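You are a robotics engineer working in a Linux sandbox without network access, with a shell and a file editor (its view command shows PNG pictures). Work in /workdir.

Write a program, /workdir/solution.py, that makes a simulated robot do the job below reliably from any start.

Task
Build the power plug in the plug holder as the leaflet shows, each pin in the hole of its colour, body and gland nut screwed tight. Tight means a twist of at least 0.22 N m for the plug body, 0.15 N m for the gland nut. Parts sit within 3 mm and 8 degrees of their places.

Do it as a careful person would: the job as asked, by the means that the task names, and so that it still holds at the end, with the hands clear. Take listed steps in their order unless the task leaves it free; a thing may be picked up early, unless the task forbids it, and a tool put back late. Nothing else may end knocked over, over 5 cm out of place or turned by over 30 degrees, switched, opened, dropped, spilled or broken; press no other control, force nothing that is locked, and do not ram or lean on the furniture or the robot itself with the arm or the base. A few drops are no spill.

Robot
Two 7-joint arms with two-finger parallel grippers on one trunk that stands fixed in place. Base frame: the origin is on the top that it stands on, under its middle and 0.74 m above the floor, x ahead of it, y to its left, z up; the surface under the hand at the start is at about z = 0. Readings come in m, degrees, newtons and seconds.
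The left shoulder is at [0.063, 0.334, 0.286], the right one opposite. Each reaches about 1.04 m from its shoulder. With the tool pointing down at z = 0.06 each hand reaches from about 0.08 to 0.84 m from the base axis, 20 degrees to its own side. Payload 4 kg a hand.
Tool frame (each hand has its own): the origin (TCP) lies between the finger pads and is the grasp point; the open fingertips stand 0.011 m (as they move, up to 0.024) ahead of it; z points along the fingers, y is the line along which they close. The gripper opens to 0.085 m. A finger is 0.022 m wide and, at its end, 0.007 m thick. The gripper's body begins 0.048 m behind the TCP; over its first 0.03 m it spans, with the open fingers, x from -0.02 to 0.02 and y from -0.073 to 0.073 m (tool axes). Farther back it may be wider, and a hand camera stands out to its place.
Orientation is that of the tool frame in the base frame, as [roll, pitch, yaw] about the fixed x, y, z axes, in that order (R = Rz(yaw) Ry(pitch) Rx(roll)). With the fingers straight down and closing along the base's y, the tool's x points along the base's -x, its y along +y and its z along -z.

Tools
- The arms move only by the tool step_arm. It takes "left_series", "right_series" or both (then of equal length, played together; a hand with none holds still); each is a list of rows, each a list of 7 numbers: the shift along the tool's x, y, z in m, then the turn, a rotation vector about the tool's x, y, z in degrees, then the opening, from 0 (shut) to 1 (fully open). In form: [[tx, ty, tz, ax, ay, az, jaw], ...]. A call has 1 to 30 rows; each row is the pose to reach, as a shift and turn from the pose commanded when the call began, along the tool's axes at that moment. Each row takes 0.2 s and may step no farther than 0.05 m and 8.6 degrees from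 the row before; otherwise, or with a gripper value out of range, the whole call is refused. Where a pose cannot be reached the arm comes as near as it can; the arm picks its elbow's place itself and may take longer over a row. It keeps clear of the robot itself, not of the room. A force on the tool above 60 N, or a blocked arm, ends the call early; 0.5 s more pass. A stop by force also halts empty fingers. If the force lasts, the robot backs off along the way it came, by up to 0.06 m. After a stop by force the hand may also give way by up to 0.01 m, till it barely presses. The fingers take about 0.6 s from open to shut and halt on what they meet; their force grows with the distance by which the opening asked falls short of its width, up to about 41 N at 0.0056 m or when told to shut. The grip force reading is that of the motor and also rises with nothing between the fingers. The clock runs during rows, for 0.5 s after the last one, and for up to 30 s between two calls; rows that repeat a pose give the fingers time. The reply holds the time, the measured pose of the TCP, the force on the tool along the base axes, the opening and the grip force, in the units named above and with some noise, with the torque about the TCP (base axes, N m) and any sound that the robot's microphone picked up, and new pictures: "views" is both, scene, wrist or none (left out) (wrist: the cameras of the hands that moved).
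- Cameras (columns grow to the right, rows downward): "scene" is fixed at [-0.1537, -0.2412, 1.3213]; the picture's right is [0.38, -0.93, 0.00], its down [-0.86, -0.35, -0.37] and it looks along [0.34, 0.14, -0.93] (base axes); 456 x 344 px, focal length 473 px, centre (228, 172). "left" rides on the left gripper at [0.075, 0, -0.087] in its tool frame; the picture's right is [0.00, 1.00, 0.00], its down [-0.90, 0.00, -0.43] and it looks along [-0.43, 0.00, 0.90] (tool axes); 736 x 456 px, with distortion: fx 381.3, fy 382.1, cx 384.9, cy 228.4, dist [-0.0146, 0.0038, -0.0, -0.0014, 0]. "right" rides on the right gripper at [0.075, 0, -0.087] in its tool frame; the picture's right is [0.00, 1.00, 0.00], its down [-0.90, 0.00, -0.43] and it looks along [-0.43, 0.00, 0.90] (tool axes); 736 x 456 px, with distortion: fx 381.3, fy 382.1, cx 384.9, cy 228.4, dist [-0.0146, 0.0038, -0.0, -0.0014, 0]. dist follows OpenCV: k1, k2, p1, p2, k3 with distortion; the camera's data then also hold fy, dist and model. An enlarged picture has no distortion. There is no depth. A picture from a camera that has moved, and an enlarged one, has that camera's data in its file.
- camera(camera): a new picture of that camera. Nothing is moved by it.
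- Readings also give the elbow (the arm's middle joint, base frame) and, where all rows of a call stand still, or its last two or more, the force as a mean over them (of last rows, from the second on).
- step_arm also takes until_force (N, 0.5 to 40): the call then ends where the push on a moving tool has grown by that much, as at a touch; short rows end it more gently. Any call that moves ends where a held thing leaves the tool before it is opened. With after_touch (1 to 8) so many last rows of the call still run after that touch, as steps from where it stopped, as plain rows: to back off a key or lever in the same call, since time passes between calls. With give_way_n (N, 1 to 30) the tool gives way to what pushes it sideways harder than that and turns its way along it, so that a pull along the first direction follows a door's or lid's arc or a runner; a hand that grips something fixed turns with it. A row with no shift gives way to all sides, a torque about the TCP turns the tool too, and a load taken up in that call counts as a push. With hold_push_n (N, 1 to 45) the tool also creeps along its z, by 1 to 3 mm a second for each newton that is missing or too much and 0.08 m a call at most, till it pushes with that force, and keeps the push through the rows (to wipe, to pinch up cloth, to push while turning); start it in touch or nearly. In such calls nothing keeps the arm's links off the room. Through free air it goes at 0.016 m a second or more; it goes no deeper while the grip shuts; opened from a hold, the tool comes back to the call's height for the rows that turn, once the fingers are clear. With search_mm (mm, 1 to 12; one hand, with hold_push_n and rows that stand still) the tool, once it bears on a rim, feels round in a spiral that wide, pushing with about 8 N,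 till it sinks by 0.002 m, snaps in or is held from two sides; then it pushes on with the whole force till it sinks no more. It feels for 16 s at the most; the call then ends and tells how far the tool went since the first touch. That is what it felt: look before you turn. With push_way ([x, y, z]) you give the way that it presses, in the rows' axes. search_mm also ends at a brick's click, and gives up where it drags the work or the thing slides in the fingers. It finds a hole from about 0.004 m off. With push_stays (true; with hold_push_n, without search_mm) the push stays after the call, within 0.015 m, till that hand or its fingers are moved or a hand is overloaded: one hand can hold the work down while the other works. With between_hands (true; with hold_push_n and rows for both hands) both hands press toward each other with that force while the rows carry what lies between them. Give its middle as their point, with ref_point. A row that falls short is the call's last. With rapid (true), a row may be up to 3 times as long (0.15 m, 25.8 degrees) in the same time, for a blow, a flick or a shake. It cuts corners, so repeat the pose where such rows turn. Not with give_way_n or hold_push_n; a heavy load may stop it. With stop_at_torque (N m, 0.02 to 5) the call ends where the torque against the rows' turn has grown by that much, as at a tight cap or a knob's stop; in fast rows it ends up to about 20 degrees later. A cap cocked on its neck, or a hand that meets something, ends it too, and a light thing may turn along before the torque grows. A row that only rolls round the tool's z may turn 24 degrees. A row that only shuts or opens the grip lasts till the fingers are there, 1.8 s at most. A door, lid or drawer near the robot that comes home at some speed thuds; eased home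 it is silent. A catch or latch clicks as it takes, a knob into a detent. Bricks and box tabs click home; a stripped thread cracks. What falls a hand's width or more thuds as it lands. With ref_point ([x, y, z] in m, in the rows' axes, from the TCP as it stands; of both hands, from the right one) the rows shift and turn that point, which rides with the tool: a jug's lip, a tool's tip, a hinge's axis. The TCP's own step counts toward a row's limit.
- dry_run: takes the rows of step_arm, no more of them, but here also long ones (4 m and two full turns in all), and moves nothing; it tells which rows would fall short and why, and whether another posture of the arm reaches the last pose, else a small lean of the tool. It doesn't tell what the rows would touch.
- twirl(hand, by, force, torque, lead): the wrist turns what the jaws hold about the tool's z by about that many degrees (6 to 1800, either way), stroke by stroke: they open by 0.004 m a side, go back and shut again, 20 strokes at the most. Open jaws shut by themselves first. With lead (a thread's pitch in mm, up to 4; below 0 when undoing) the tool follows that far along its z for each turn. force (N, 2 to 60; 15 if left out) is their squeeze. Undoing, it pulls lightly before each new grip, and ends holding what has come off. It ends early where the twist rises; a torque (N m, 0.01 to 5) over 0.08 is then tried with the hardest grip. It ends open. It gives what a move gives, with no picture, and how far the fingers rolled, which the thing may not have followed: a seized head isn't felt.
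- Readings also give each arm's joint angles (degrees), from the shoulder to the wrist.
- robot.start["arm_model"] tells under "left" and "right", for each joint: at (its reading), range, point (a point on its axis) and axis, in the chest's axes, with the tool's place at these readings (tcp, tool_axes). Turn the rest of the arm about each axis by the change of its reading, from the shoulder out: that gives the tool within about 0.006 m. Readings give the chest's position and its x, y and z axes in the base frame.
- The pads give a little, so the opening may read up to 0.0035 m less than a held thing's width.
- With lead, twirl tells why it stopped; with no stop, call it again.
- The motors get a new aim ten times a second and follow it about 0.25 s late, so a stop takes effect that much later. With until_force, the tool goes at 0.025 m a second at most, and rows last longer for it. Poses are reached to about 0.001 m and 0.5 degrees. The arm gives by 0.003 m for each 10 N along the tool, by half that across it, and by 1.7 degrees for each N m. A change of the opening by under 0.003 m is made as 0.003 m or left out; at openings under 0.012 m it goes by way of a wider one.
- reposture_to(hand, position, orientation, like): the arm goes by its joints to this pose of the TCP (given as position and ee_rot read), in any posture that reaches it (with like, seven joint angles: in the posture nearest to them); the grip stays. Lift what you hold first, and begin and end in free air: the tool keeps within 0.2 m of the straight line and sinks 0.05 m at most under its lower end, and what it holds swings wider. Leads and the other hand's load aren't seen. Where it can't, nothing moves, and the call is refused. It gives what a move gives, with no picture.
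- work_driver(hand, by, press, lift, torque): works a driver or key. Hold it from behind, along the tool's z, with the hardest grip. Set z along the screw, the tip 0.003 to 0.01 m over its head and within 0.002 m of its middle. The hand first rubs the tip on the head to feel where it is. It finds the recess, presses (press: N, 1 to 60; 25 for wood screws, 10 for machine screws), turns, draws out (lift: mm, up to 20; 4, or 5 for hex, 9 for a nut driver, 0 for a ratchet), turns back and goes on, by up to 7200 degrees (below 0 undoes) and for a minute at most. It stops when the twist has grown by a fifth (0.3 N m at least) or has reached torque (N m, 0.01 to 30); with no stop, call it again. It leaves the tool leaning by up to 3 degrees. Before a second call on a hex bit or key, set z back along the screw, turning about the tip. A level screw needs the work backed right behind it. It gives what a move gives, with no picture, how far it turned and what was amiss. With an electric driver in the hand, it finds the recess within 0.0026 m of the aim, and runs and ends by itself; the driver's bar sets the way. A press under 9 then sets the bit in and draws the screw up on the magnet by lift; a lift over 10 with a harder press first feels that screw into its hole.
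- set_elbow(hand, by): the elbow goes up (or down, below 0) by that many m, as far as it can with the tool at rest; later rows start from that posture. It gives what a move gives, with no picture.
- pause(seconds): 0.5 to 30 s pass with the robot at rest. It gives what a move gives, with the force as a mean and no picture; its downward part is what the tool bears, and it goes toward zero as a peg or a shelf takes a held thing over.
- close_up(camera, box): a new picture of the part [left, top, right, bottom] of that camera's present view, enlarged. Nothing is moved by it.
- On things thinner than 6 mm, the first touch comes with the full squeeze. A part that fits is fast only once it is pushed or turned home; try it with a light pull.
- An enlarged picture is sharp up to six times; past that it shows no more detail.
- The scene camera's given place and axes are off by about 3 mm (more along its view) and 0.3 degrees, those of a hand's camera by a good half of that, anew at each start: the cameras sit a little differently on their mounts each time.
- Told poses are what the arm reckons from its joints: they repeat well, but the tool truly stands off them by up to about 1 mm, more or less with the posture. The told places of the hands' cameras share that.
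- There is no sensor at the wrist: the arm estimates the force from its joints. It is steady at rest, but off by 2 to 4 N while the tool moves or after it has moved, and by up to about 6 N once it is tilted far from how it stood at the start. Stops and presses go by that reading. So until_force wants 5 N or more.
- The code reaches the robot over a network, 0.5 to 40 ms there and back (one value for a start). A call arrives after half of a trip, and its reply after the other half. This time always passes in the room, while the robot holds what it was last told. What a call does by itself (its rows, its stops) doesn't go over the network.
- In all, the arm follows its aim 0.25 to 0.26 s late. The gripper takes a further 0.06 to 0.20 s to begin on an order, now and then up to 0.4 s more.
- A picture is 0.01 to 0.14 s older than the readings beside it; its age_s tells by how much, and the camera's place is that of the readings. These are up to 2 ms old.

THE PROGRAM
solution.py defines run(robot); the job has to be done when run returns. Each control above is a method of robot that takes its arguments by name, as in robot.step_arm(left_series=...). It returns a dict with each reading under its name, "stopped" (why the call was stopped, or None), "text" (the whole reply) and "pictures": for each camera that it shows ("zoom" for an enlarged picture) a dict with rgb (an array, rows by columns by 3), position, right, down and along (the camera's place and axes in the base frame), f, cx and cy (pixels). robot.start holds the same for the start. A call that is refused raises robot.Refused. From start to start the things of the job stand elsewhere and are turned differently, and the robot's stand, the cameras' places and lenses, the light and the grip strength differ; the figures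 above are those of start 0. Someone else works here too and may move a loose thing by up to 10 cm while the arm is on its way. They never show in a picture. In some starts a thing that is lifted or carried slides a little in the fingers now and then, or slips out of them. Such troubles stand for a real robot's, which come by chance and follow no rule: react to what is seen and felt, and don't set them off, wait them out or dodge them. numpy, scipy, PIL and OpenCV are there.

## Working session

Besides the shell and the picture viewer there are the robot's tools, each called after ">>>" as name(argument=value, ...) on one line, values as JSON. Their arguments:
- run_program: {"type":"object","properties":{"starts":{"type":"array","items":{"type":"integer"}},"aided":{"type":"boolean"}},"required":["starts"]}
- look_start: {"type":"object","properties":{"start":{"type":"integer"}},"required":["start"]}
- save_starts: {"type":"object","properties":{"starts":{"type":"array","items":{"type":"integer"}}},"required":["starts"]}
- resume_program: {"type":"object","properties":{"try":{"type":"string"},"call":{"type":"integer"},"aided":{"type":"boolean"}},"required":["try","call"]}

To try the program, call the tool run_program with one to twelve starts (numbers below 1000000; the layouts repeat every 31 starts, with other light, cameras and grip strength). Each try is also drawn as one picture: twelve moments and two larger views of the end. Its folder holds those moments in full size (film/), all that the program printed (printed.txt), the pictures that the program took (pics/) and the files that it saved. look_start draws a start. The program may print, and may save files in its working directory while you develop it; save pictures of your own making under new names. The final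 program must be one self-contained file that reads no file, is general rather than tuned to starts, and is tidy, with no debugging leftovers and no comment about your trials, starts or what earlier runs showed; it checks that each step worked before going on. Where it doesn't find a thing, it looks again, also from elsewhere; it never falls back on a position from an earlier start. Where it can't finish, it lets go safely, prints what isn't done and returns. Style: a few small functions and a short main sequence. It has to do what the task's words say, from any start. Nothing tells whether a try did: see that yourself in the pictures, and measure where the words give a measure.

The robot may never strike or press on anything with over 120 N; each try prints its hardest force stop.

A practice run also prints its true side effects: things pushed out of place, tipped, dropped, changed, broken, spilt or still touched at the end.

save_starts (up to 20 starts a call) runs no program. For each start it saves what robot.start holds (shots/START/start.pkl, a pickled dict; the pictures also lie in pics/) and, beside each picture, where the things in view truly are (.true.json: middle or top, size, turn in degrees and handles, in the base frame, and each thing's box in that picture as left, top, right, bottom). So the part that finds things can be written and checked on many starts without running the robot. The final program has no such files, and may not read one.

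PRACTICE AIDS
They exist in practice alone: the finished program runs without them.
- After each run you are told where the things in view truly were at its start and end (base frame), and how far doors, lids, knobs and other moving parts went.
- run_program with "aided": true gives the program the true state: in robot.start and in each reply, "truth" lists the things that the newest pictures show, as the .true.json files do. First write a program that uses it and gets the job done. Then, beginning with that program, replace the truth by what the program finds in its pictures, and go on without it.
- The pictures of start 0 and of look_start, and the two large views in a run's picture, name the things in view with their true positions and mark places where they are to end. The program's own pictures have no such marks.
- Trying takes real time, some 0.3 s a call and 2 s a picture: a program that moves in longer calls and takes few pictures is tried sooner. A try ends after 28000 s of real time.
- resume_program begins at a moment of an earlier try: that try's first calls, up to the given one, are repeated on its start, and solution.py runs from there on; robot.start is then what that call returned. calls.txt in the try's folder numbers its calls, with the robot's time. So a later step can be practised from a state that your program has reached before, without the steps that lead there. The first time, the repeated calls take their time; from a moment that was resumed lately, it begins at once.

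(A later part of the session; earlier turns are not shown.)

```bash
cd /workdir; cp -r src dev/src_v6; cat src/1_geometry.py src/2_shapes.py src/3_vision.py
```

```text
"""Builds the power plug in its holder.

Every part is a turned shape of known outline. The hand cameras find the parts by colour and silhouette, and
measure them by fitting their edges. Each part is measured again in the fingers, together with the plug below it,
just before it goes in, and once more after it was let go.
"""
import contextlib
import copy
import heapq
import itertools
import warnings
from dataclasses import dataclass
from functools import cached_property

import cv2
import numpy as np
from scipy.ndimage import binary_dilation, binary_erosion, binary_fill_holes, binary_opening, distance_transform_edt, label
from scipy.optimize import linear_sum_assignment
from scipy.spatial import KDTree
from scipy.spatial.transform import Rotation, Slerp

inv = np.linalg.inv
warnings.filterwarnings("ignore", "Gimbal lock")


class Trouble(Exception):
    """A step did not work out."""


class Refusal(Trouble):
    """The robot would not make a move."""


# ---------------------------------------------------------------- poses

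def frame(position=(0, 0, 0), rotation=np.eye(3)):
    pose = np.eye(4)
    pose[:3, :3], pose[:3, 3] = rotation, position
    return pose


def turn(axes, degrees):
    return frame(rotation=Rotation.from_euler(axes, degrees, degrees=True).as_matrix())


def lift(z):
    return frame((0, 0, z))


def pointing(yaw, lean):
    """Fingers down with the camera towards -x, leant about the closing line, then turned about the vertical."""
    return turn("yz", [180 - lean, yaw])


def carry(pose, points):
    return np.asarray(points) @ pose[:3, :3].T + pose[:3, 3]


def nudge(six, pivot=np.eye(4)):
    """The motion by a shift and a rotation vector, both in the axes of the pivot."""
    return pivot @ frame(six[:3], Rotation.from_rotvec(six[3:]).as_matrix()) @ inv(pivot)


def rotvec(pose):
    return Rotation.from_matrix(pose[..., :3, :3]).as_rotvec(degrees=True)


def tilt(pose):
    return np.degrees(np.arccos(np.clip(pose[2, 2], -1, 1)))


def heading(pose):
    return np.degrees(np.arctan2(pose[1, 0] - pose[0, 1], pose[0, 0] + pose[1, 1]))


def paced(poses, step):
    """Poses along the chain of the given ones, after its first, no more than the step and 8 degrees apart."""
    points, spins = poses[:, :3, 3], Rotation.from_matrix(poses[:, :3, :3])
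    angles = np.degrees((spins[:-1].inv() * spins[1:]).magnitude())
    times = np.cumsum([0, *np.maximum(np.linalg.norm(np.diff(points, axis=0), axis=1) / step, angles / 8) + 1e-6])
    ticks = np.linspace(0, times[-1], int(np.ceil(times[-1])) + 1)[1:]
    points = np.transpose([np.interp(ticks, times, values) for values in points.T])
    return np.array([frame(point, spin) for point, spin in zip(points, Slerp(times, spins)(ticks).as_matrix())])


def between(a, b, step):
    """Postures from one to the other, in which no joint turns by more than the step."""
    return np.linspace(a, b, 2 + int(np.abs(b - a).max() / step))


def shortest_chain(points, passable):
    """The numbers of the points that lead from the first to the second by passable legs, or None."""
    lengths = 0.3 + np.linalg.norm(points - points[:, None], axis=2)
    lengths[1, 1], queue, reached, tries = 0, [(0, 0, [0, 0])], set(), 0
    while queue and tries < 400:
        _, length, chain = heapq.heappop(queue)
        tries += chain[-1] not in reached
        if chain[-1] not in reached and passable(chain[-2:]):
            if chain[-1] == 1:
                return chain[1:]
            reached.add(chain[-1])
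            for point, leg in enumerate(lengths[chain[-1]]):
                heapq.heappush(queue, (length + leg + 1.5 * lengths[point, 1], length + leg, chain + [point]))
    return None


def wrap(angle, period=360):
    return (angle + period / 2) % period - period / 2


# ---------------------------------------------------------------- the parts' shapes (mm, z up, keys towards +x)

def circle(r, z, x=0.0, y=0.0):
    """A circle as short pieces of edge."""
    angles = np.linspace(0, 2 * np.pi, int(np.clip(3 * r, 14, 60)), endpoint=False)[:, None] + [-0.01, 0.01]
    return np.stack([x + r * np.cos(angles), y + r * np.sin(angles), z + 0 * angles], -1)


def line(*corners):
    """A chain of lines as short pieces of edge."""
    pieces = []
    for a, b in itertools.pairwise(np.array(corners, float)):
        length = np.linalg.norm(b - a)
        count = int(np.clip(length / 1.2, 2, 24))
        pieces.append(a + (b - a) * ((np.arange(count)[:, None] + 0.5) / count + np.array([-0.1, 0.1]) / length)[..., None])
    return np.concatenate(pieces)


def mirrored(*corners):
    return np.concatenate([line(*corners), line(*corners) * [1, -1, 1]])


class Shape:
    """A turned shape.

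    outline: its section as (radius, height); corners given as lists show no rim.
    blocks: what it takes up, as (half length, half width, rounding, bottom, top).
    marks: further edges.  slot: half width and bottom of a cut through the wall."""

    def __init__(self, outline, blocks, marks=(), slot=(0, 0)):
        self.outline, self.blocks, self.slot = np.array(outline, float), np.array(blocks) / 1000, slot
        self.radius, self.height = self.blocks[:, 2].max(), self.blocks[:, 4].max()
        self.flat = self.height < self.radius  # such a shape is the same either way up
        section = cv2.fillPoly(np.zeros((1000, 700), np.uint8), [np.int32(10 * self.outline + [0, 50])], 1)
        self.section = cv2.erode(section, np.ones((5, 5)))
        rims = [circle(*corner) for corner in outline if isinstance(corner, tuple)]
        self.fixed = np.concatenate([*(rim[~self.in_slot(rim[:, 0])] for rim in rims), *marks])
        rounds = circle(7, 0)[:, 0] / 7
        self.hulls = [np.vstack([r * rounds + np.sign(rounds) * [a, b, 0] + [0, 0, z] for z in ends]) for a, b, r, *ends in self.blocks]
        self.hull = np.vstack(self.hulls)
        self.plain = Shape(outline, blocks) if len(marks) and rims else self

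    def in_slot(self, mm):
        return (mm[..., 0] > 0) & (np.abs(mm[..., 1]) < self.slot[0]) & (mm[..., 2] > self.slot[1])

    def holds(self, points):
        mm = 1000 * points
        row = np.clip(10 * mm[..., 2] + 50.5, 0, 999).astype(int)
        column = np.clip(10 * np.hypot(mm[..., 0], mm[..., 1]) + 0.5, 0, 699).astype(int)
        return (self.section[row, column] > 0) & ~self.in_slot(mm)

    def edges(self, eye):
        """Its rims and marks, and its flanks as they show from the eye, in m."""
        pieces = [self.fixed]
        away, bearing = 1000 * np.hypot(eye[0], eye[1]) + 1e-6, np.arctan2(eye[1], eye[0])
        for (r0, z0), (r1, z1) in itertools.pairwise(self.outline):
            cosine = (r0 + (r1 - r0) / (z1 - z0) * (1000 * eye[2] - z0)) / away if z1 - z0 > 2 else 1
            for angle in bearing + np.arccos(cosine) * np.array([-1, 1]) if abs(cosine) < 0.9 else ():
                pieces.append(line(*[(r * np.cos(angle), r * np.sin(angle), z) for r, z in ((r0, z0), (r1, z1))]))
        return np.concatenate(pieces) / 1000


class Rack(Shape):
    def holds(self, points):
        return block_gap(points, self.blocks[-1]) < -0.0003


class Pin(Shape):
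    def __init__(self, shaft, length):
        head = [(6.7, -21), (6.7, -18.6), (5.5, -18.6), (5.5, -2), (4.05, 0), (2.75, 0)]
        super().__init__([[0, 0], [shaft / 2, 0], [shaft, 2], [shaft, length - 21], *((r, length + z) for r, z in head),
                          [2.75, length - 8], [0, length - 8]],
                         [(0, 0, shaft, 0, length - 21), (0, 0, 6.7, length - 21, length - 18), (0, 0, 5.5, length - 18, length)],
                         marks=4 * [circle(shaft, 0.75 * shaft)])  # the tip tells most about how a held pin has swung


class Fingers:
    """The fingers at an opening, in the tool frame (m)."""
    OPEN = 0.085

    def __init__(self, opening):
        self.half = opening / 2
        self.tip = np.sqrt(0.0565 ** 2 - (self.half - 0.0058) ** 2) - 0.0323

    def holds(self, points):
        x, y, back = np.abs(points[..., 0]), np.abs(points[..., 1]) - self.half, self.tip - points[..., 2]
        pad = (x < 0.0115) & (y > 0) & (y < np.where(back > 0.005, 0.014, 0.0075)) & (back > -0.0005)
        return pad | ((x < 0.02) & (back > 0.04) & (y > np.interp(points[..., 2], [-0.05, -0.02], [-self.half, 0])))

    def edges(self, eye):
        """The edges of the pads when fully open, as the hand's own camera sees them."""
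        return np.concatenate([mirrored((11, 49.1, 5), (11, 49.1, -26.8), (11, 43.94, -26.8)),
                               mirrored((11, 43.94, 5), (11, 43.94, -26.8), (-11, 43.94, -26.8)),
                               mirrored((-11, 42.66, -26.8), (-11, 42.66, 5)),
                               mirrored((-6, 42.66, 10.6), (6, 42.66, 10.6)),
                               mirrored((10, 43.7, 8.5), (10, 48.1, 8.5))]) / 1000

    def balls(self):
        """Balls (x, y, z, radius) that cover the hand, with a margin."""
        half, tip = self.half, self.tip
        side = [(x, half + y, tip - back, 0.0015) for x in (-0.0105, 0, 0.0105)
                for y, back in ((0.0005, 0.0015), (0.0065, 0.0015), (0.012, 0.008))]
        side += [(x, half + 0.007, tip - back, 0.008) for x in (-0.005, 0.005) for back in (0.016, 0.03)]
        side += [(0, half + 0.018, tip - 0.05, 0.023), (0, 0.6 * half + 0.032, -0.055, 0.022),
                 (0, 0.056, -0.075, 0.023), (0.05, 0.026, -0.146, 0.034)]
        middle = [(0, 0, -0.1, 0.055), (0, 0, -0.128, 0.048), (0.08, 0, -0.097, 0.027), (0.052, 0, -0.11, 0.02)]
        return np.array(side + [(x, -y, z, r) for x, y, z, r in side] + middle)


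class Bare:
    """Only the edges of a shape: it hides nothing."""

    def __init__(self, shape):
        self.edges = shape.edges

    def holds(self, points):
        return np.zeros(points.shape[:-1], bool)


HOLES = [(15.15 * np.cos(a), 15.15 * np.sin(a)) for a in np.radians(72 * np.arange(5))]  # in the order of the colours
PIN_COLOURS = {"green": (25, 140, 55), "brown": (125, 70, 30), "black": (30, 32, 32), "grey": (140, 145, 148), "blue": (20, 85, 190)}
SOCKETS = [frame((0, 0.038 * place, 0.0065)) for place in range(-2, 3)]

HOLDER = Shape([[29.85, 10], [38.2, 10], (38.2, 35), (30.9, 35), (29.85, 30.6), (29.85, 10)],
               [(44, 50, 6, 0, 10), (0, 0, 38.2, 0, 35)],
               [mirrored((44, 56, 10), (-44, 56, 10)), mirrored((50, 50, 10), (50, 0, 10)),
                mirrored((-50, 50, 10), (-50, 0, 10)), mirrored((36.9, 9.8, 35), (29.9, 7.9, 35)),
                mirrored((38.3, 0, 10), (38.3, 6.9, 10), (48.25, 6.9, 10), (48.25, 0, 10)),
                *(circle(4, 11.8, x, y) for x in (-40, 40) for y in (-46, 46))], slot=(10.5, 0))
RACK = Rack([[0, 0]], [(17, 112, 0, 0, 4), (13.5, 95, 0, 0, 36)], [mirrored((13.5, 0, 36), (13.5, 95, 36), (-13.5, 95, 36), (-13.5, 0, 36))])
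SHELL = Shape([(24.9, 0), (28.8, 0), [28.8, 39], [29.55, 40.5], (29.55, 47), (25.7, 47), (25.7, 63.3), (25, 64), (23.8, 64),
               (23.1, 63.2), (23.1, 44), (20, 44), [20, 41], [24.9, 41]],
              [(0, 0, 29.5, 0, 47), (0, 0, 25.7, 0, 64)],
              [mirrored((24.9, 6.5, 47), (24.9, 6.5, 63.3), (22.4, 6.2, 63.9), (22.2, 6.2, 47)),
               mirrored((28.2, 6.7, 20), (33, 6.7, 20), (33, 0, 20)), mirrored((33, 6.7, 20), (33, 6.7, 1), (33, 0, 1))],
              slot=(7, 47.5))
CARRIER = Shape([[0, 0], [21.4, 0], (22.55, 1.2), (22.55, 30), [0, 30]], [(0, 0, 22.5, 0, 30)],
                [*(circle(7.08, 30, *hole) for hole in HOLES), circle(5.55, 30, *HOLES[0]),
                 *(circle(4.53, 30, *hole) for hole in HOLES[1:]), circle(4.3, 0, *HOLES[0]),
                 *(circle(3.3, 0, *hole) for hole in HOLES[1:]), mirrored((22, 5.35, 30), (24.8, 5.35, 30), (24.8, 0, 30))])
PIN, EARTH_PIN = Pin(2.75, 83), Pin(3.8, 85)
RETAINER = Shape([[0, 0], (24.25, 0.2), (24.25, 11.6), [0, 11.6]], [(0, 0, 24.2, 0, 12)],
                 [circle(5.95, 11.4, *hole) for hole in HOLES])
RING = Shape([(26.1, 0.2), (29.45, 0.2), (29.45, 7.6), (26.1, 7.6)], [(0, 0, 29.5, 0, 8)])
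BODY = Shape([(26.8, 0), (29.4, 0), (29.4, 42), (18.7, 62.5), [18.7, 64.5], [17.2, 64.5], (17.2, 78.8), (14.6, 78.8), [14.6, 60],
              [26.8, 40]], [(0, 0, 29.5, 0, 42), (0, 0, 24.5, 0, 52), (0, 0, 19.5, 0, 63), (0, 0, 17.3, 0, 79)])
CAGE = Shape([(11.85, 0), (14.1, 0), (14.1, 23.4), [13.4, 24], (12.9, 24), (11.85, 23)], [(0, 0, 14.1, 0, 24)])
GROMMET = Shape([[7, 0], [10.7, 0], (11.35, 0.7), [11.35, 16], (13.45, 16), (13.45, 24.3), [12.4, 25], [7.8, 25], (7.05, 24.2)],
                [(0, 0, 11.4, 0, 16), (0, 0, 13.5, 16, 25)])
NUT = Shape([[18, 0], (22.5, 0), (22.5, 28.4), (20.1, 33), (8.92, 33), (8.92, 28.5), [18, 28.5]], [(0, 0, 22.5, 0, 33)])
# ---------------------------------------------------------------- measuring by edges

class Camera:
    """A pinhole camera with the lens of the picture."""

    def __init__(self, picture, pose):
        self.lens = np.array([[picture["f"], 0, picture["cx"]], [0, picture.get("fy", picture["f"]), picture["cy"]], [0, 0, 1.0]])
        self.lens[:2, 2] -= 0.5
        self.size, self.pose = np.array(picture["rgb"].shape[1::-1]), pose

    eye = property(lambda self: self.pose[:3, 3])

    def but(self, **changes):
        changed = copy.copy(self)
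        vars(changed).update(changes)
        return changed

    def pixels(self, points):
        seen = (np.asarray(points) - self.eye) @ self.pose[:3, :3] @ self.lens.T
        return seen[..., :2] / np.maximum(seen[..., 2:], 1e-6)

    def at_height(self, pixels, z):
        rays = np.insert(np.asarray(pixels, float), 2, 1, axis=-1) @ inv(self.lens).T @ self.pose[:3, :3].T
        return self.eye + rays * ((z - self.eye[2]) / rays[..., 2:])

    def pixel_size(self, point):
        """In mm, at the point."""
        return 1000 * (point - self.eye) @ self.pose[:3, 2] / self.lens[0, 0]

    def shows(self, pixels, border=2):
        return ((pixels >= border) & (pixels < self.size - border)).all(-1)


class View(Camera):
    """A picture together with its camera."""

    def __init__(self, picture, pose):
        super().__init__(picture, pose)
        self.rgb = np.ascontiguousarray(picture["rgb"])
        if "dist" in picture:
            self.rgb = cv2.undistort(self.rgb, self.lens, np.array(picture["dist"], float))
        tone = cv2.GaussianBlur(np.sqrt(self.rgb.astype(np.float32) / 255 + 0.01), (0, 0), 0.8)
        self.slopes = [cv2.Sobel(tone, cv2.CV_32F, i, 1 - i, scale=1 / 8) for i in (1, 0)]

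    @cached_property
    def masks(self):
        """Where the picture shows the mat, and where each colour of the parts."""
        smooth = cv2.GaussianBlur(self.rgb.astype(np.float32) / 255, (0, 0), 0.5)
        hue, saturation, value = cv2.split(cv2.cvtColor(smooth, cv2.COLOR_RGB2HSV))
        teal = (hue > 138) & (hue < 182) & (saturation > 0.4) & (value > 0.15)
        tint, rich, bright = np.percentile([hue[teal], saturation[teal], value[teal]], 60, axis=1) if teal.any() else (160, 0.6, 0.5)
        pale, dark = saturation < 0.58 * rich, value < 0.5 * bright
        mat = (np.abs(hue - tint) < 15) & ~pale & (value > 0.3 * bright)
        masks = {"mat": mat, "any": ~mat, "light": pale & ~dark, "black": dark, "yellow": ~pale & ~dark & (hue > 17) & (hue < 90),
                 "red": binary_dilation(~pale & (value > 0.3 * bright) & (np.abs(wrap(hue + 3)) < 20))}
        return {name: mask.astype(np.float32) for name, mask in masks.items()}

    @cached_property
    def maps(self):
        """At half size, how clearly an edge runs in each of twelve directions."""
        du, dv = (cv2.resize(slope, None, fx=0.5, fy=0.5, interpolation=cv2.INTER_AREA) for slope in self.slopes)
        power = [np.linalg.norm(du * np.cos(a) + dv * np.sin(a), axis=2) for a in np.arange(12) * np.pi / 12]
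        clear = [np.maximum(power[i] - power[i - 6], 0) for i in range(12)]
        return np.stack([cv2.GaussianBlur(c / (c + 0.015), (0, 0), 1.0) for c in clear])

    def contrast(self, edges, offsets):
        """How sharply the colour changes across the edges, and not along them, so many pixels beside them."""
        pixels, normals = (values[:, None] for values in traces(self, edges))
        du, dv = (sample(slope, pixels + offsets[:, None] * normals) for slope in self.slopes)
        across = np.linalg.norm(du * normals[..., :1] + dv * normals[..., 1:], axis=-1)
        along = np.linalg.norm(dv * normals[..., :1] - du * normals[..., 1:], axis=-1)
        return np.maximum(across - along, 0)


def sample(image, pixels):
    grid = pixels.reshape(-1, pixels.shape[-2], 2).astype(np.float32)
    return cv2.remap(image, grid, None, cv2.INTER_LINEAR).reshape(pixels.shape[:-1] + image.shape[2:])


def visible_edges(view, pieces, hiding=()):
    """The edges of the (shape, pose) pieces that neither they nor the hiding ones cover."""
    edges = np.concatenate([carry(pose, shape.edges(carry(inv(pose), view.eye))) for shape, pose in pieces])
    edges = edges[view.shows(view.pixels(edges[:, 0]))]
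    rays = view.eye - edges[:, 0]
    steps = np.r_[0.0004:0.004:0.0006, 0.004:np.linalg.norm(rays, axis=1).max(initial=0) - 0.04:0.0016][:, None, None]
    probes = edges[:, 0] + steps * rays / np.linalg.norm(rays, axis=1, keepdims=True)
    free = np.ones(len(edges), bool)
    for shape, pose in [*pieces, *hiding]:
        free &= ~shape.holds(carry(inv(pose), probes)).any(0)
    return edges[free]


def traces(view, edges):
    """Where the edges lie in the picture, and their normals there."""
    ends = view.pixels(edges)
    normals = (ends[:, 1] - ends[:, 0])[:, ::-1] * [1, -1]
    return ends.mean(1), normals / (np.linalg.norm(normals, axis=1, keepdims=True) + 1e-9)


def sway(view, points, pivot):
    """How the points move in the picture with each of the six motions about the pivot."""
    return np.stack([view.pixels(carry(nudge(six, pivot), points)) - view.pixels(points) for six in 1e-5 * np.eye(6)], -1) / 1e-5


def best_shift(view, edges, pivot, spread):
    """The motion, within the spread, whose shift in the picture lays the edges on most contrast."""
    pixels, normals = traces(view, edges)
    gain = sway(view, edges[:, 0], pivot).mean(0) * spread
    cover = gain @ gain.T + np.eye(2)
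    wide, high = np.minimum(1.5 * np.sqrt(np.diag(cover)), 100).astype(int)
    maps = np.pad(view.maps, ((0, 0), (high, high + 1), (wide, wide + 1)))
    kinds = np.round(np.arctan2(normals[:, 1], normals[:, 0]) * 12 / np.pi).astype(int) % 12
    corners = np.round((pixels - 0.5) / 2).astype(int)
    votes = sum(maps[kind, v:v + 2 * high + 1, u:u + 2 * wide + 1] for kind, (u, v) in zip(kinds, corners))
    shifts = 2.0 * np.stack(np.meshgrid(np.arange(-wide, wide + 1), np.arange(-high, high + 1)), -1)
    votes = votes * (1 - 0.02 * np.sum(shifts @ inv(cover) * shifts, -1))
    return spread * (gain.T @ np.linalg.solve(cover, shifts.reshape(-1, 2)[votes.argmax()]))


def fit(view, pieces, pivot, spread, hiding=()):
    """The share of the pieces' edges that the picture shows, and the motion that lays them there.

    The spread holds the doubt about the pose, in mm and degrees along the axes of the pivot."""
    spread, six = np.r_[np.array(spread[:3]) / 1000, np.radians(spread[3:])], np.zeros(6)
    for width in (None, 6, 4, 2.5, 1.5):
        edges = visible_edges(view, [(shape, nudge(six, pivot) @ pose) for shape, pose in pieces], hiding)
        if len(edges) < 20:
            return 0.0, np.eye(4)
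        if width is None:
            six = best_shift(view, edges, pivot, spread * [1, 1, 1, 0, 0, 0])
            continue
        gain = np.einsum("ni,nij->nj", traces(view, edges)[1], sway(view, edges[:, 0], pivot)) * spread
        offsets, step = np.linspace(-3 * width, 3 * width, 31), np.zeros(6)
        contrast = view.contrast(edges, offsets)
        for _ in range(6):
            near = contrast ** 2 * np.exp(-0.5 * ((offsets - (gain @ step)[:, None]) / width) ** 2) + 1e-12
            weight = near.max(1) / (near.max(1) + 0.015 ** 2) / width ** 2
            pull = gain.T @ (weight * (near @ offsets) / near.sum(1)) - 4 * six / (spread + 1e-12)
            step = np.linalg.solve(gain.T * weight @ gain + 4 * np.eye(6), pull)
        six = six + step * spread
    peak = contrast[:, 12:19].max(1)
    return np.mean(peak / (peak + 0.01) * (peak >= 0.8 * contrast[:, 5:26].max(1))), nudge(six, pivot)


def measure(view, shape, poses, spread, hiding=()):
    """The best score, and its pose, of a shape that is fitted from each of the poses."""
    fits = [fit(view, [(shape, pose)], pose @ lift(shape.height / 2), spread, hiding) for pose in poses]
    return best((score, motion @ pose) for (score, motion), pose in zip(fits, poses))


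def likely_spins(view, shape, pose, hiding):
    """The few turns of the pose about its axis at which the picture shows most of the shape's edges."""
    poses = np.array([pose @ turn("z", angle) for angle in range(0, 360, 3)])
    peaks = [view.contrast(visible_edges(view, [(shape, pose)], hiding), np.arange(-4, 5)).max(1) for pose in poses]
    votes = np.array([np.sum(peak / (peak + 0.01) - 0.4) for peak in peaks])
    votes[(votes < np.roll(votes, 1)) | (votes < np.roll(votes, -1))] = -np.inf
    return poses[np.argsort(-votes)[:3]]


def best(results):
    return max(results, key=lambda result: result[0])


def colour_costs(view, patches):
    """How unlike each of the five patches of points is to each pin colour."""
    seen = np.median(sample(view.rgb, view.pixels(patches)), axis=1)
    known = np.array(list(PIN_COLOURS.values()), float)
    return np.linalg.norm(seen[:, None] / seen.mean() - known / known.mean(), axis=2)
```

```bash
cd /workdir; cat src/4_room.py src/5_finding.py
```

```text
# ---------------------------------------------------------------- room to move

def corner_gap(a, b):
    """The distance from a corner, given those from its two sides; below zero inside."""
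    return np.hypot(np.maximum(a, 0), np.maximum(b, 0)) + np.minimum(np.maximum(a, b), 0)


def block_gap(points, block):
    """The distance of the points from a block (half length, half width, rounding, bottom, top)."""
    length, width, rounding, bottom, top = block
    side = corner_gap(np.abs(points[..., 0]) - length, np.abs(points[..., 1]) - width) - rounding
    return corner_gap(side, np.maximum(bottom - points[..., 2], points[..., 2] - top))


def ball_gap(balls, others):
    """The least distance between two sets of balls (x, y, z, radius)."""
    balls, others = balls[..., :, None, :], others[..., None, :, :]
    return (np.linalg.norm(balls[..., :3] - others[..., :3], axis=-1) - balls[..., 3] - others[..., 3]).min((-1, -2))


def carry_balls(poses, balls):
    centres = balls[:, :3] @ poses[..., :3, :3].swapaxes(-1, -2) + poses[..., None, :3, 3]
    return np.concatenate([centres, np.broadcast_to(balls[:, 3:], centres.shape[:-1] + (1,))], -1)


def rod(start, end, radius, count):
    return np.insert(np.linspace(start, end, count, axis=-2), 3, radius, axis=-1)


@dataclass(eq=False)
class Thing:
    name: str
    shape: Shape
    colour: str
    pose = None  # while it is not known
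    mistaken = ()  # places where something else was taken for it

    centre = property(lambda self: carry(self.pose, (0, 0, self.shape.height / 2)))

    def gap(self, points):
        local = carry(inv(self.pose), points)
        return np.min([block_gap(local, block) for block in self.shape.blocks], 0)


class Bench:
    """What stands on the bench, as far as it has been seen."""
    CELL = 0.01
    GRID = np.stack(np.meshgrid(np.arange(-0.5, 1, CELL), np.arange(-1.1, 1.1, CELL), 0.0, indexing="ij"), -1)[:, :, 0]
    MAST = [(np.eye(4), (0, 0, 0.052, 0, 0.05)), (np.eye(4), (0, 0, 0.035, 0, 0.1)),
            (frame((-0.02, 0, 0)), (0.093, 0.028, 0, 0.085, 0.11)), (frame((-0.12, 0, 0)), (0.04, 0.09, 0.06, 0.8, 1.1)),
            (lift(0.1) @ turn("y", -10.5) @ frame((-0.3, 0, 0)), (0.3, 0, 0.026, 0, 0.75))]  # no arm reaches round its back
    SLOPE = ((0, 0.04), (2, 0.07), (4, 0.11), (7, 0.28))  # how high the leaning leaflet may be, so many cells behind its foot

    def __init__(self, things):
        self.things, self.feet = things, [np.zeros(3)]
        self.floor = 0.15  # nothing is known at first, so the arms stay high
        self.seen = self.mat = np.zeros(self.GRID.shape[:2], bool)
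        self.pallor = np.zeros(self.mat.shape)
        self.fence_off(self.GRID[..., 0] > 0.4, -0.45, 0.5)

    def note(self, view):
        """Add what the view shows of the mat. The bench is the stretch of mat in front of the robot."""
        pixels = view.pixels(self.GRID)
        self.seen = self.seen | (view.shows(pixels) & (sample(view.masks["mat"], pixels) > 0.9))
        self.pallor += view.shows(pixels) * sample(view.masks["light"] - view.masks["yellow"], pixels)
        patches = label(binary_opening(self.seen))[0]
        front = patches[np.linalg.norm(self.GRID - [0.2, 0, 0], axis=-1) < 0.25]
        self.mat = binary_fill_holes(self.seen & binary_dilation(patches == np.bincount(front[front > 0], minlength=1).argmax()))

    def chart(self):
        """Fence off what is not mat, now that all things on it are known."""
        across, self.floor = self.GRID[..., 1][self.mat], 0
        self.fence_off(~binary_fill_holes(self.mat | self.covered()) & (self.GRID[..., 0] > 0.3), across.min(initial=0), across.max(initial=0))

    def fence_off(self, stock, right, left):
        """Keep the arms from the stock's cells and all behind them, from the next bench, and from the shelf at the left."""
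        x, y, stock = self.GRID[..., 0], self.GRID[..., 1], np.logical_or.accumulate(stock)
        behind = [np.pad(stock, ((cells, 0), (0, 0)))[:len(stock)] for cells in range(19)]
        white = np.sum(self.pallor * (stock & ~behind[4] & (x > 0.32)), 0) > 0
        leaflet = binary_opening(white, iterations=15)
        zones = [(behind[cells], top) for cells, top in self.SLOPE]
        zones += [(stock & ~leaflet | (y < right - 0.05), 0.16), (behind[18] | (x > 0.05) & ((y < right - 0.25) | (y > left)), 2.0)]
        self.fences = [(self.CELL * (distance_transform_edt(~cells) - distance_transform_edt(cells)), top) for cells, top in zones]

    def cells(self, points):
        cell = np.round((points[..., :2] - self.GRID[0, 0, :2]) / self.CELL).astype(int)
        return tuple(np.moveaxis(np.clip(cell, 0, np.array(self.mat.shape) - 1), -1, 0))

    def others(self, ignore):
        return [thing for thing in self.things if thing.pose is not None and thing not in ignore]

    def covered(self, ignore=()):
        """The cells on which things stand, or the robot itself."""
        gaps = [thing.gap(self.GRID + [0, 0, thing.centre[2]]) for thing in self.others(ignore)]
        return np.min(gaps + [np.linalg.norm(self.GRID - foot, axis=-1) - 0.06 for foot in self.feet], 0) < 0.012

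    def room(self, points, ignore):
        """How far the mat is free round each point, but for the things to ignore."""
        return self.CELL * distance_transform_edt(self.mat & ~self.covered(ignore))[self.cells(points)]

    def detour(self, line, part):
        """The shifts that bend a line so that the part is carried round other things rather than over them."""
        share, pulls = np.linspace(0, 1, len(line))[:, None], np.array(list(itertools.product(np.arange(-3, 4) / 10, repeat=4)))[:, None]
        shifts = 3 * share * (1 - share) * (pulls[..., :2] * (1 - share) + pulls[..., 2:] * share)
        tolls = 1 + 20 * np.exp(-self.room(line + shifts, [part]) / 0.03)
        return shifts[np.sum(tolls * np.linalg.norm(np.gradient(line + shifts, axis=1), axis=2), 1).argmin()]

    def gap(self, balls, ignore=()):
        """The distance of each ball from whatever stands about, but for the things to ignore."""
        points, cells = balls[..., :3], self.cells(balls)
        gaps = np.min([corner_gap(fence[cells], points[..., 2] - top) for fence, top in self.fences], 0)
        for pose, block in self.MAST:
            gaps = np.minimum(gaps, block_gap(carry(inv(pose), points), block))
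        low = points[..., 2] - balls[..., 3] < 0.24
        near = gaps[low]
        for thing in self.others(ignore):
            near = np.minimum(near, thing.gap(points[low]))
        gaps[low] = near
        return np.minimum(gaps, points[..., 2] - self.floor) - balls[..., 3]


class Arm:
    """An arm's joints, from the robot's own model."""
    MARGINS = np.radians([4, 4, 4, 2, 4, 3, 8])

    def __init__(self, model, chest):
        self.at = np.radians(model["at"])
        self.low, self.high = np.radians(model["range"]).T + [self.MARGINS, -self.MARGINS]
        self.low[5] = np.radians(25)  # the wrist stays bent the same way
        self.points = np.array(model["point"]) + chest
        self.axes = np.array(model["axis"]) / np.linalg.norm(model["axis"], axis=1)[:, None]
        self.tool = frame(np.array(model["tcp"]) + chest, Rotation.from_matrix(np.array(model["tool_axes"]).T).as_matrix())
        self.base = self.points[0] * [1, 1, 0]
        self.column = np.vstack([rod(self.base + [0, 0, 0.02], self.base + [0, 0, 0.22], 0.05, 9),
                                 [*self.base[:2], self.points[1, 2], 0.068], [*(self.base + [-0.05, 0, 0.03]), 0.045]])
        low, high = self.low.copy(), self.high.copy()
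        low[1:3], high[2] = np.radians([-40, -25]), np.radians(25)
        self.stock = np.random.default_rng(0).uniform(low, high, (30000, 7))
        self.index = KDTree(self.traits(self.forward(self.stock)[2]))

    @staticmethod
    def traits(tools):
        return np.hstack([tools[:, :3, 3] - 0.31 * tools[:, :3, 2], 0.15 * tools[:, :3, 2], 0.08 * tools[:, :3, 0]])

    def forward(self, postures):
        """The joints' places and axes, and the tool's pose, for each posture."""
        spin, shift = np.tile(np.eye(3), (len(postures), 1, 1)), np.zeros((len(postures), 3))
        points, axes = [], []
        for point, axis, angles in zip(self.points, self.axes, (postures - self.at).T[..., None, None]):
            points.append(spin @ point + shift)
            axes.append(spin @ axis)
            cross = np.cross(np.eye(3), axis)
            spin = spin @ (np.eye(3) + np.sin(angles) * cross + (1 - np.cos(angles)) * (cross @ cross))
            shift = points[-1] - spin @ point
        tools = np.tile(np.eye(4), (len(postures), 1, 1))
        tools[:, :3, :3], tools[:, :3, 3] = spin @ self.tool[:3, :3], spin @ self.tool[:3, 3] + shift
        return np.stack(points, 1), np.stack(axes, 1), tools

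    def guesses(self, goals, count):
        """Postures with the elbow up that bring the tool near each goal."""
        return self.stock[self.index.query(self.traits(goals), count)[1]].reshape(-1, 7)

    def solve(self, goals, postures):
        """The postures near the given ones that reach the goals, and which of them do."""
        postures, left = postures.copy(), np.arange(len(goals))
        for _ in range(25):
            points, axes, tools = self.forward(postures[left])
            spins = Rotation.from_matrix(goals[left, :3, :3] @ tools[:, :3, :3].swapaxes(1, 2)).as_rotvec()
            miss = np.hstack([goals[left, :3, 3] - tools[:, :3, 3], 0.3 * spins])
            gain = np.concatenate([np.cross(axes, tools[:, None, :3, 3] - points), 0.3 * axes], 2)
            step = (gain @ np.linalg.solve(gain.swapaxes(1, 2) @ gain + 1e-4 * np.eye(6), miss[..., None]))[..., 0]
            step /= np.maximum(1, np.abs(step).max(1, keepdims=True) / 0.4)
            postures[left] = np.clip(postures[left] + step, self.low, self.high)
            left = left[np.linalg.norm(miss, axis=1) > 5e-4]
            if not len(left):
                break
        return postures, ~np.isin(np.arange(len(goals)), left)

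    def links(self, postures):
        """Balls that cover the upper arm, the forearm and the wrist; and the tool's poses."""
        points, _, tools = self.forward(postures)
        return (rod(points[:, 1], points[:, 3], 0.06, 9), rod(points[:, 3], points[:, 5], 0.055, 8)[:, 1:],
                rod(points[:, 5], tools[:, :3, 3] - 0.15 * tools[:, :3, 2], 0.048, 6)[:, 1:], tools)



# ---------------------------------------------------------------- finding things on the mat

def silhouette(camera, shape, pose):
    mask = np.zeros(camera.size[::-1], np.uint8)
    for hull in shape.hulls:
        corners = np.clip(camera.pixels(carry(pose, hull)), -3000, 3000)
        cv2.fillConvexPoly(mask, cv2.convexHull(np.int32(16 * corners)), 1, shift=4)
    return mask


def match(view, thing, pose, reach=3, grain=1):
    """How well the thing's colour gives way to the mat at its silhouette, and the pose within reach where it does best.

    Reach and grain are in mm. The score is 1 at best, 0 where the place is hidden, and below 0 where there is only mat."""
    points = carry(pose, thing.shape.hull)
    pixels, middle, reach = view.pixels(points), points.mean(0), reach // grain
    scale = view.pixel_size(middle) / grain
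    if scale <= 0 or not view.shows(pixels).any() or np.ptp(pixels) * scale > 2000:
        return 0.0, pose
    size = np.int32(scale * np.ptp(pixels, axis=0)) + 14
    crop = np.array([[scale, 0, 7 - scale * pixels[:, 0].min()], [0, scale, 7 - scale * pixels[:, 1].min()], [0, 0, 1]])
    inside = silhouette(view.but(lens=crop @ view.lens, size=size), thing.shape, pose)
    depth = cv2.distanceTransform(inside, cv2.DIST_L2, 3) - cv2.distanceTransform(1 - inside, cv2.DIST_L2, 3)
    rim, surround = (depth > 1.2) & (depth < 3), (depth < -1.5) & (depth > -5)
    colour, mat = (cv2.warpAffine(view.masks[name], crop[:2] + [0, 0, reach], size + 2 * reach) for name in (thing.colour, "mat"))
    filled, free, empty = (cv2.matchTemplate(mask, np.float32(band / band.sum()), cv2.TM_CCORR)
                           for mask, band in ((colour, rim), (mat, surround), (mat * (1 - colour), rim)))
    _, score, _, shift = cv2.minMaxLoc(filled * free - 0.7 * empty)
    return score, frame(view.at_height(view.pixels(middle) + (np.array(shift) - reach) / scale, middle[2]) - middle) @ pose


def patches(view, thing, others, bench):
    """The middle, and the doubt about it (mm), of each patch of the thing's colour that the others don't explain.

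    A patch that runs into what stands round the mat is also cut off at the mat's edge."""
    mask = np.uint8(view.masks[thing.colour])
    for other in others:
        mask[binary_dilation(silhouette(view, other.shape, other.pose), iterations=2)] = 0
    off_mat, size = Bench.CELL * distance_transform_edt(~bench.mat), 1000 * np.ptp(thing.shape.hull, axis=0).max()
    inland = binary_erosion(bench.mat)[bench.cells(view.at_height(np.indices(view.size).T, 0))]
    boxes = np.vstack([cv2.connectedComponentsWithStats(some)[2][1:] for some in (mask, mask * inland)])
    for left, top, width, height, area in np.unique(boxes, axis=0):
        middle = view.at_height([left + width / 2, top + height / 2], 0.015)
        scale = view.pixel_size(middle)
        extent = scale * max(width, height)
        if 0.3 * size < extent < 2.5 * size + 30 and area * scale ** 2 > 4 * size and off_mat[bench.cells(middle)] < 0.07:
            yield middle * [1, 1, 0], int(min(10 + abs(extent - size) / 2, 70))


def laid(shape):
    """The pose of a shape that lies on its side, along x."""
    return lift(shape.radius) @ turn("y", 90) @ lift(-shape.height / 2)


def flipped(shape, pose):
    return pose @ lift(shape.height) @ turn("x", 180)


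def rests(shape):
    """The poses in which a shape can rest on the mat at the origin."""
    spins = [turn("z", angle) for angle in range(0, 360, 15)]
    if shape in (HOLDER, RACK):
        return spins[:12]
    if shape.flat:
        return spins[:1]
    return [spins[0], flipped(shape, spins[0])] * (not isinstance(shape, Pin)) + [spin @ laid(shape) for spin in spins]


def either_way(shape, pose):
    return [pose] if shape.flat else [pose, flipped(shape, pose)]


def tumbles(thing):
    """The poses in which a fallen thing may lie at its place on the mat: any way up, and propped up on any side."""
    shape, poses = thing.shape, either_way(thing.shape, thing.pose)
    propped = [turn("zxz", [-yaw, 15, yaw]) @ pose for yaw in range(0, 360, 60) for pose in poses]
    for pose in rests(shape) + propped:
        x, y, _ = thing.centre - carry(pose, (0, 0, shape.height / 2))
        poses.append(frame((x, y, -carry(pose, shape.hull)[:, 2].min())) @ pose)
    return poses


def perches(shape, point):
    """The poses in which a fallen shape may have come to rest on the point, or in a hollow there, at any slant."""
    poses = []
    for slant in np.radians(range(0, 91 if shape.flat else 181, 22)):
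        for yaw in np.linspace(0, 360, round(1 + 15 * np.sin(slant)), endpoint=False):
            pose = turn("yz", [np.degrees(slant), yaw]) @ lift(-shape.height / 2)
            height = -carry(pose, shape.hull)[:, 2].min() * (1 - np.sin(slant) / 2)
            poses.append(frame(point) @ lift(height - 0.008) @ pose)
    return poses


def find(thing, views, bench, least):
    """The pose in which the thing shows best in one view and is not missing in another, or None."""
    found = [(least, None)]
    others = bench.others([thing])
    for view in views:
        for middle, reach in patches(view, thing, others, bench):
            guesses = [match(view, thing, frame(middle) @ rest, reach, grain=2) for rest in rests(thing.shape)]
            for score, pose in (guesses[0], best(guesses)):
                pivot = frame(carry(pose, (0, 0, thing.shape.height / 2)))
                free = isinstance(thing.shape, Pin) or all(other.gap(pivot[:3, 3]) > 0.004 for other in others)
                free &= all(np.linalg.norm(pivot[:2, 3] - foot[:2]) > 0.05 for foot in bench.feet)
                if score > 0.15 and free and all(np.linalg.norm(pivot[:3, 3] - miss) > 0.015 for miss in thing.mistaken):
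                    pose = best(match(view, thing, nudge([0, 0, 0, 0, 0, angle], pivot) @ pose, 6) for angle in np.arange(-4, 5) / 30)[1]
                    scores = [match(other, thing, pose)[0] for other in views]
                    found.append((max(scores) + min(0, *scores) + 0.04 * (tilt(pose) < 45) - 0.15 * (tilt(pose) > 135), pose))
    return best(found)[1]
```

```bash
cd /workdir; cat src/6_hand.py
```

```text
# ---------------------------------------------------------------- a hand

@dataclass
class Way:
    """Tool poses in a straight run, the last of which a hand can travel to in the given posture."""
    hand: "Hand"
    poses: np.ndarray
    posture: np.ndarray
    cost: float


class Hand:
    CAMERA = frame((0.075, 0, -0.0873)) @ turn("zy", [90, -25.47])
    PARKED = np.radians([48, -27, -43, 49, 72, 108, -31])  # drawn back above its own base

    def __init__(self, robot, side, bench):
        self.robot, self.side, self.bench, self.reply = robot, side, bench, robot.start
        self.arm = Arm(robot.start["arm_model"][side], np.array(robot.start["chest position"]))
        bench.feet.append(self.arm.base)
        self.lens = Camera(robot.start["pictures"][side], np.eye(4))
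        self.aim, self.jaw = self.pose, Fingers.OPEN
        self.mount, self.mount_score = self.CAMERA, 0.3
        self.other = self.way = self.held = self.grasp = None
        self.parked = self.still = False
        self.barred, self.unreached = [], []  # tool poses and postures that are not to be planned again
        self.trail = [self.PARKED]  # the postures by which it came here
        self.chance = np.random.default_rng(0)

    pose = property(lambda self: frame(self.reading("position")) @ turn("xyz", self.reading("ee_rot")))
    posture = property(lambda self: np.radians(self.reading("joint angles")))
    opening = property(lambda self: self.reading("opening"))
    fingers = property(lambda self: [(Fingers(self.opening), self.pose)])

    def reading(self, name):
        return self.reply[f"{self.side}_{name}"]

    def astray(self):
        return np.linalg.norm((self.pose - self.aim)[:3, 3])

    # ------------------------------------------------------------ clearance

    def balls(self, posture):
        """Balls that cover the whole arm."""
        *links, tools = self.arm.links(posture[None])
        return np.vstack([self.arm.column, *(link[0] for link in links), carry_balls(tools[0], Fingers(0.085).balls()[-16:])])

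    def gaps(self, postures, balls, other, ignore=()):
        """The arm's distances from the other arm, from itself and from the room; and the tool's from the room."""
        upper, fore, wrist, tools = self.arm.links(postures)
        tool, arm = carry_balls(tools, balls), np.concatenate([upper[:, 2:], fore, wrist], 1)
        front = np.concatenate([wrist, tool], 1)
        own = np.minimum(ball_gap(front, self.arm.column), ball_gap(front[:, 2:], upper))
        apart = ball_gap(np.concatenate([arm, tool], 1), other) - 0.02
        return np.c_[apart, own, self.bench.gap(arm)], self.bench.gap(tool, ignore)

    def ways(self, runs, openings, ignore=()):
        """The best way along each run of tool poses, or None where the arm can't follow it or has no room."""
        runs, ways = np.asarray(runs), [None] * len(runs)
        if not ways:
            return ways
        if len(runs) > 300:
            return self.ways(runs[:300], openings, ignore) + self.ways(runs[300:], openings, ignore)
        balls = np.vstack([Fingers(opening).balls() for opening in openings])
        roomy = self.bench.gap(carry_balls(runs, balls), ignore).min((1, 2)) > 0
        for pose in self.barred:
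            roomy &= np.abs(runs[:, 0] - pose).max((1, 2)) > 0.05
        which = np.repeat(np.flatnonzero(roomy), 5)
        if not len(which):
            return ways
        postures, costs = self.arm.guesses(runs[roomy, 0], 5), np.zeros(len(which))
        other = self.other.balls(self.PARKED)
        for step in range(runs.shape[1]):
            postures, good = self.arm.solve(runs[which, step], postures)
            arm, tool = self.gaps(postures, balls, other, ignore)
            tight = np.c_[arm, tool + np.where(balls[:, 3] < 0.01, 0.01, 0)].min(1)
            slack = np.minimum(postures - self.arm.low, self.arm.high - postures).min(1)
            costs = np.maximum(costs, 2 * np.maximum(1 - tight / 0.02, 0) + np.maximum(1 - slack / 0.15, 0))
            for posture in self.unreached:
                good &= np.abs(postures - posture)[:, :4].max(1) > 0.3
            good &= (arm[:, 0] > -0.012) & (arm[:, 1:].min(1) > 0.002)
            which, postures, costs = which[good], postures[good], costs[good]
            if not len(which):
                return ways
        costs += 0.5 * np.abs(postures[:, 2]) + 0.04 * np.abs(postures - self.posture).sum(1)
        for best in np.argsort(-costs):
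            ways[which[best]] = Way(self, runs[which[best]], postures[best], costs[best])
        return ways

    def loaded(self):
        """Balls that cover the hand and what it holds, in the tool frame."""
        load = carry(inv(self.grasp), self.held.shape.hull[::3]) if self.held else np.zeros((0, 3))
        return np.vstack([Fingers(self.opening).balls(), np.insert(load, 3, 0.003, axis=1)])

    def clearances(self, postures):
        return np.hstack(self.gaps(postures, self.loaded(), self.other.balls(self.other.posture), [self.held]))

    def keeps_clear(self, postures, margin):
        """Whether all of the arm keeps the margin on the path, or near its ends only gains room."""
        gaps = self.clearances(postures)
        leaving, arriving = np.maximum.accumulate(gaps), np.maximum.accumulate(gaps[::-1])[::-1]
        return (gaps > np.minimum(margin, np.minimum(leaving, arriving) - 0.003)).all()

    def glide(self, way):
        """Tool poses that lead to the way over whatever stands between; a held part stays as low as it can. Or None."""
        postures, balls = np.linspace(self.posture, way.posture, 41), self.loaded()
        tools = self.arm.forward(postures)[2]
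        tools[[0, -1]] = self.aim, way.poses[-1]
        detour = self.bench.detour(tools[:, :2, 3], self.held) if self.held else 0
        for bend, margin in itertools.product((1, 0.5, 0) if self.held else [0], (0.02, 0.006)):
            path = tools.copy()
            path[:, :2, 3] += bend * detour
            run = np.cumsum([0, *np.linalg.norm(np.diff(path[:, :2, 3], axis=0), axis=1)])
            heights, left = path[:, 2, 3], np.arange(len(path))
            heights[1:-1] = 0 if self.held else np.linspace(*heights[[0, -1]], len(path))[1:-1]
            while len(left) and heights.max() < 0.6:
                left = left[self.bench.gap(carry_balls(path[left], balls), [self.held]).min(1) < margin]
                heights[left] += 0.008
            heights[:] = np.max(heights - 1.2 * np.abs(run - run[:, None]), 1)
            solved, good = self.arm.solve(path, postures)
            if not len(left) and good.all() and np.abs(np.diff(solved, axis=0)).max() < 0.5 and self.keeps_clear(solved, 0.005):
                return [*path, way.poses[-1]]
        return None

    def route(self, goal):
        """Postures that lead clear of everything from here to the goal."""
        ends = np.array([self.posture, goal])
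        raised = [self.arm.solve(lift(height) @ self.arm.forward(ends)[2], ends)[0] for height in (0.06, 0.14, 0.25)]
        straight = np.linspace(*ends, 21)
        tightest = straight[self.clearances(straight).min(1).argmin()]
        middles = np.vstack([straight[::10], 3 * [tightest], np.c_[ends[:, 0], 2 * [self.PARKED[1:]]]])
        scatter = middles + np.linspace(0.1, 0.7, 40)[:, None, None] * self.chance.normal(size=(40, *middles.shape))
        vias = np.clip(np.vstack([*raised, *scatter]), self.arm.low + 0.1, self.arm.high - 0.1)
        vias = vias[self.arm.forward(vias)[2][:, 2, 3] > 0.16]
        room = self.clearances(vias).min(1)
        for margin in (0.025, 0.008, 0):
            nodes = np.vstack([ends, self.trail[-8:], vias[room > margin + 0.01]])
            chain = shortest_chain(nodes * [3, 3, 2, 2, 1, 1, 0.5], lambda leg: self.keeps_clear(between(*nodes[leg], 0.04), margin))
            if chain:
                return nodes[chain]
        self.unreached.append(goal)
        raise Trouble(f"no clear route for the {self.side} arm")

    # ------------------------------------------------------------ moving

    def call(self, tool, **arguments):
        try:
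            self.reply = getattr(self.robot, tool)(**arguments)
        except self.robot.Refused as refusal:
            raise Refusal(f"{tool} was refused: {refusal}") from None
        stopped, self.still = self.reply["stopped"], tool == "pause"
        if stopped:
            self.aim = self.pose
        if self.held and not self.held.fills(self.opening):
            part, self.held = self.held, None
            part.slip((self.pose @ inv(self.grasp))[:3, 3])
            raise Trouble(f"the {part.name} slipped out of the fingers")
        return stopped

    def step(self, poses, **options):
        rows = [[*change[:3, 3], *rotvec(change), self.jaw / Fingers.OPEN] for change in inv(self.aim) @ poses]
        self.aim = poses[-1]
        return self.call("step_arm", views="none", **{f"{self.side}_series": rows}, **options)

    def move(self, *goals, step=0.04, rest=0, **options):
        """Go straight from goal to goal, and rest for so many rows. Tells whether the tool got there."""
        poses = np.array([*paced(np.array([self.aim, *goals]), step), *rest * goals[-1:]])
        for leg in np.array_split(poses, 1 + len(poses) // 23):
            if self.step(leg, **options) or self.astray() > 0.008:
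                self.aim = self.pose
                return False
        return True

    def feel_in(self, width):
        """Feel round so many mm wide, bearing down lightly, till the held part sinks into its place."""
        self.step(np.array(2 * [self.aim]), hold_push_n=10, search_mm=width, push_way=(-self.aim[2, :3]).tolist())
        self.aim = self.pose

    def grip(self, opening):
        if self.jaw != min(opening, Fingers.OPEN):
            self.jaw = min(opening, Fingers.OPEN)
            self.move(self.aim, rest=1)

    def let_go(self, opening):
        self.held = None
        self.grip(opening)

    def repose(self, posture, tool):
        """Go to the tool pose by the joints, or else along the path that the tool would take. Tells whether it got there."""
        angles = Rotation.from_matrix(tool[:3, :3]).as_euler("xyz", degrees=True)
        try:
            stopped = self.call("reposture_to", hand=self.side, position=tool[:3, 3].tolist(), orientation=angles.tolist(),
                                like=np.degrees(posture).tolist())
        except Refusal:
            return self.move(*self.arm.forward(between(self.posture, posture, 0.05))[2][1:-1], tool, step=0.025)
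        self.aim = self.pose if stopped else tool
        return not stopped

    def follow(self, corners, goal=None):
        """Go through the postures, in stages so short that the tool keeps to that path."""
        stages = np.vstack([np.linspace(a, b, 2 + int(np.abs(b - a)[:6].max() / 0.9))[1:] for a, b in itertools.pairwise(corners)])
        tools = self.arm.forward(stages)[2]
        self.trail.extend(corners)
        if goal is not None:
            tools[-1] = goal
        if not all(map(self.repose, stages, tools)):
            raise Trouble(f"the {self.side} arm was stopped on its way")

    def park(self):
        if not self.parked:
            self.follow(self.route(self.PARKED))
            self.parked = True

    def travel(self, way, opening=Fingers.OPEN):
        """Go to the outer end of the way. A way that can't be reached is not planned again."""
        self.other.park()
        if not self.held:
            self.grip(opening)
        path = None if self.parked else self.glide(way)
        self.parked, self.way = False, way
        try:
            if not (path and self.move(*path, step=0.025 if self.held else 0.045)):
                self.follow(self.route(way.posture), way.poses[-1])
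        except Trouble:
            self.barred.append(way.poses[0])
            raise

    # ------------------------------------------------------------ looking

    def camera(self, tool):
        return self.lens.but(pose=tool @ self.mount)

    def settle(self):
        """Come to rest, and reckon from the measured pose if the aim has strayed from it."""
        if not self.still:
            self.call("pause", seconds=0.5)
        if self.astray() > 0.0015:
            self.aim = self.pose

    def glance(self):
        """The whole picture of the hand's camera. With the fingers open, it also tells how the camera sits."""
        self.settle()
        view = View(self.robot.camera(camera=self.side)["pictures"][self.side], self.CAMERA)
        if self.opening > Fingers.OPEN - 0.001:
            score, motion = fit(view, [(Bare(Fingers(Fingers.OPEN)), np.eye(4))], view.pose, [1.5, 1.5, 2, 0.12, 0.12, 0.12])
            if score > self.mount_score:
                self.mount, self.mount_score = inv(motion) @ self.CAMERA, score
        return view.but(pose=self.pose @ self.mount)

    def look(self, shape, pose, margin=0.008):
        """An enlarged picture of a shape."""
        self.settle()
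        camera = self.camera(self.pose)
        pixels, margin = camera.pixels(carry(pose, shape.hull)), 1000 * margin / camera.pixel_size(pose[:3, 3])
        corner = np.clip(pixels.min(0) - margin, 0, camera.size - 40)
        box = np.r_[corner, np.clip(pixels.max(0) + margin, corner + 40, camera.size)].astype(int).tolist()
        return View(self.robot.close_up(camera=self.side, box=box)["pictures"]["zoom"], camera.pose)
```

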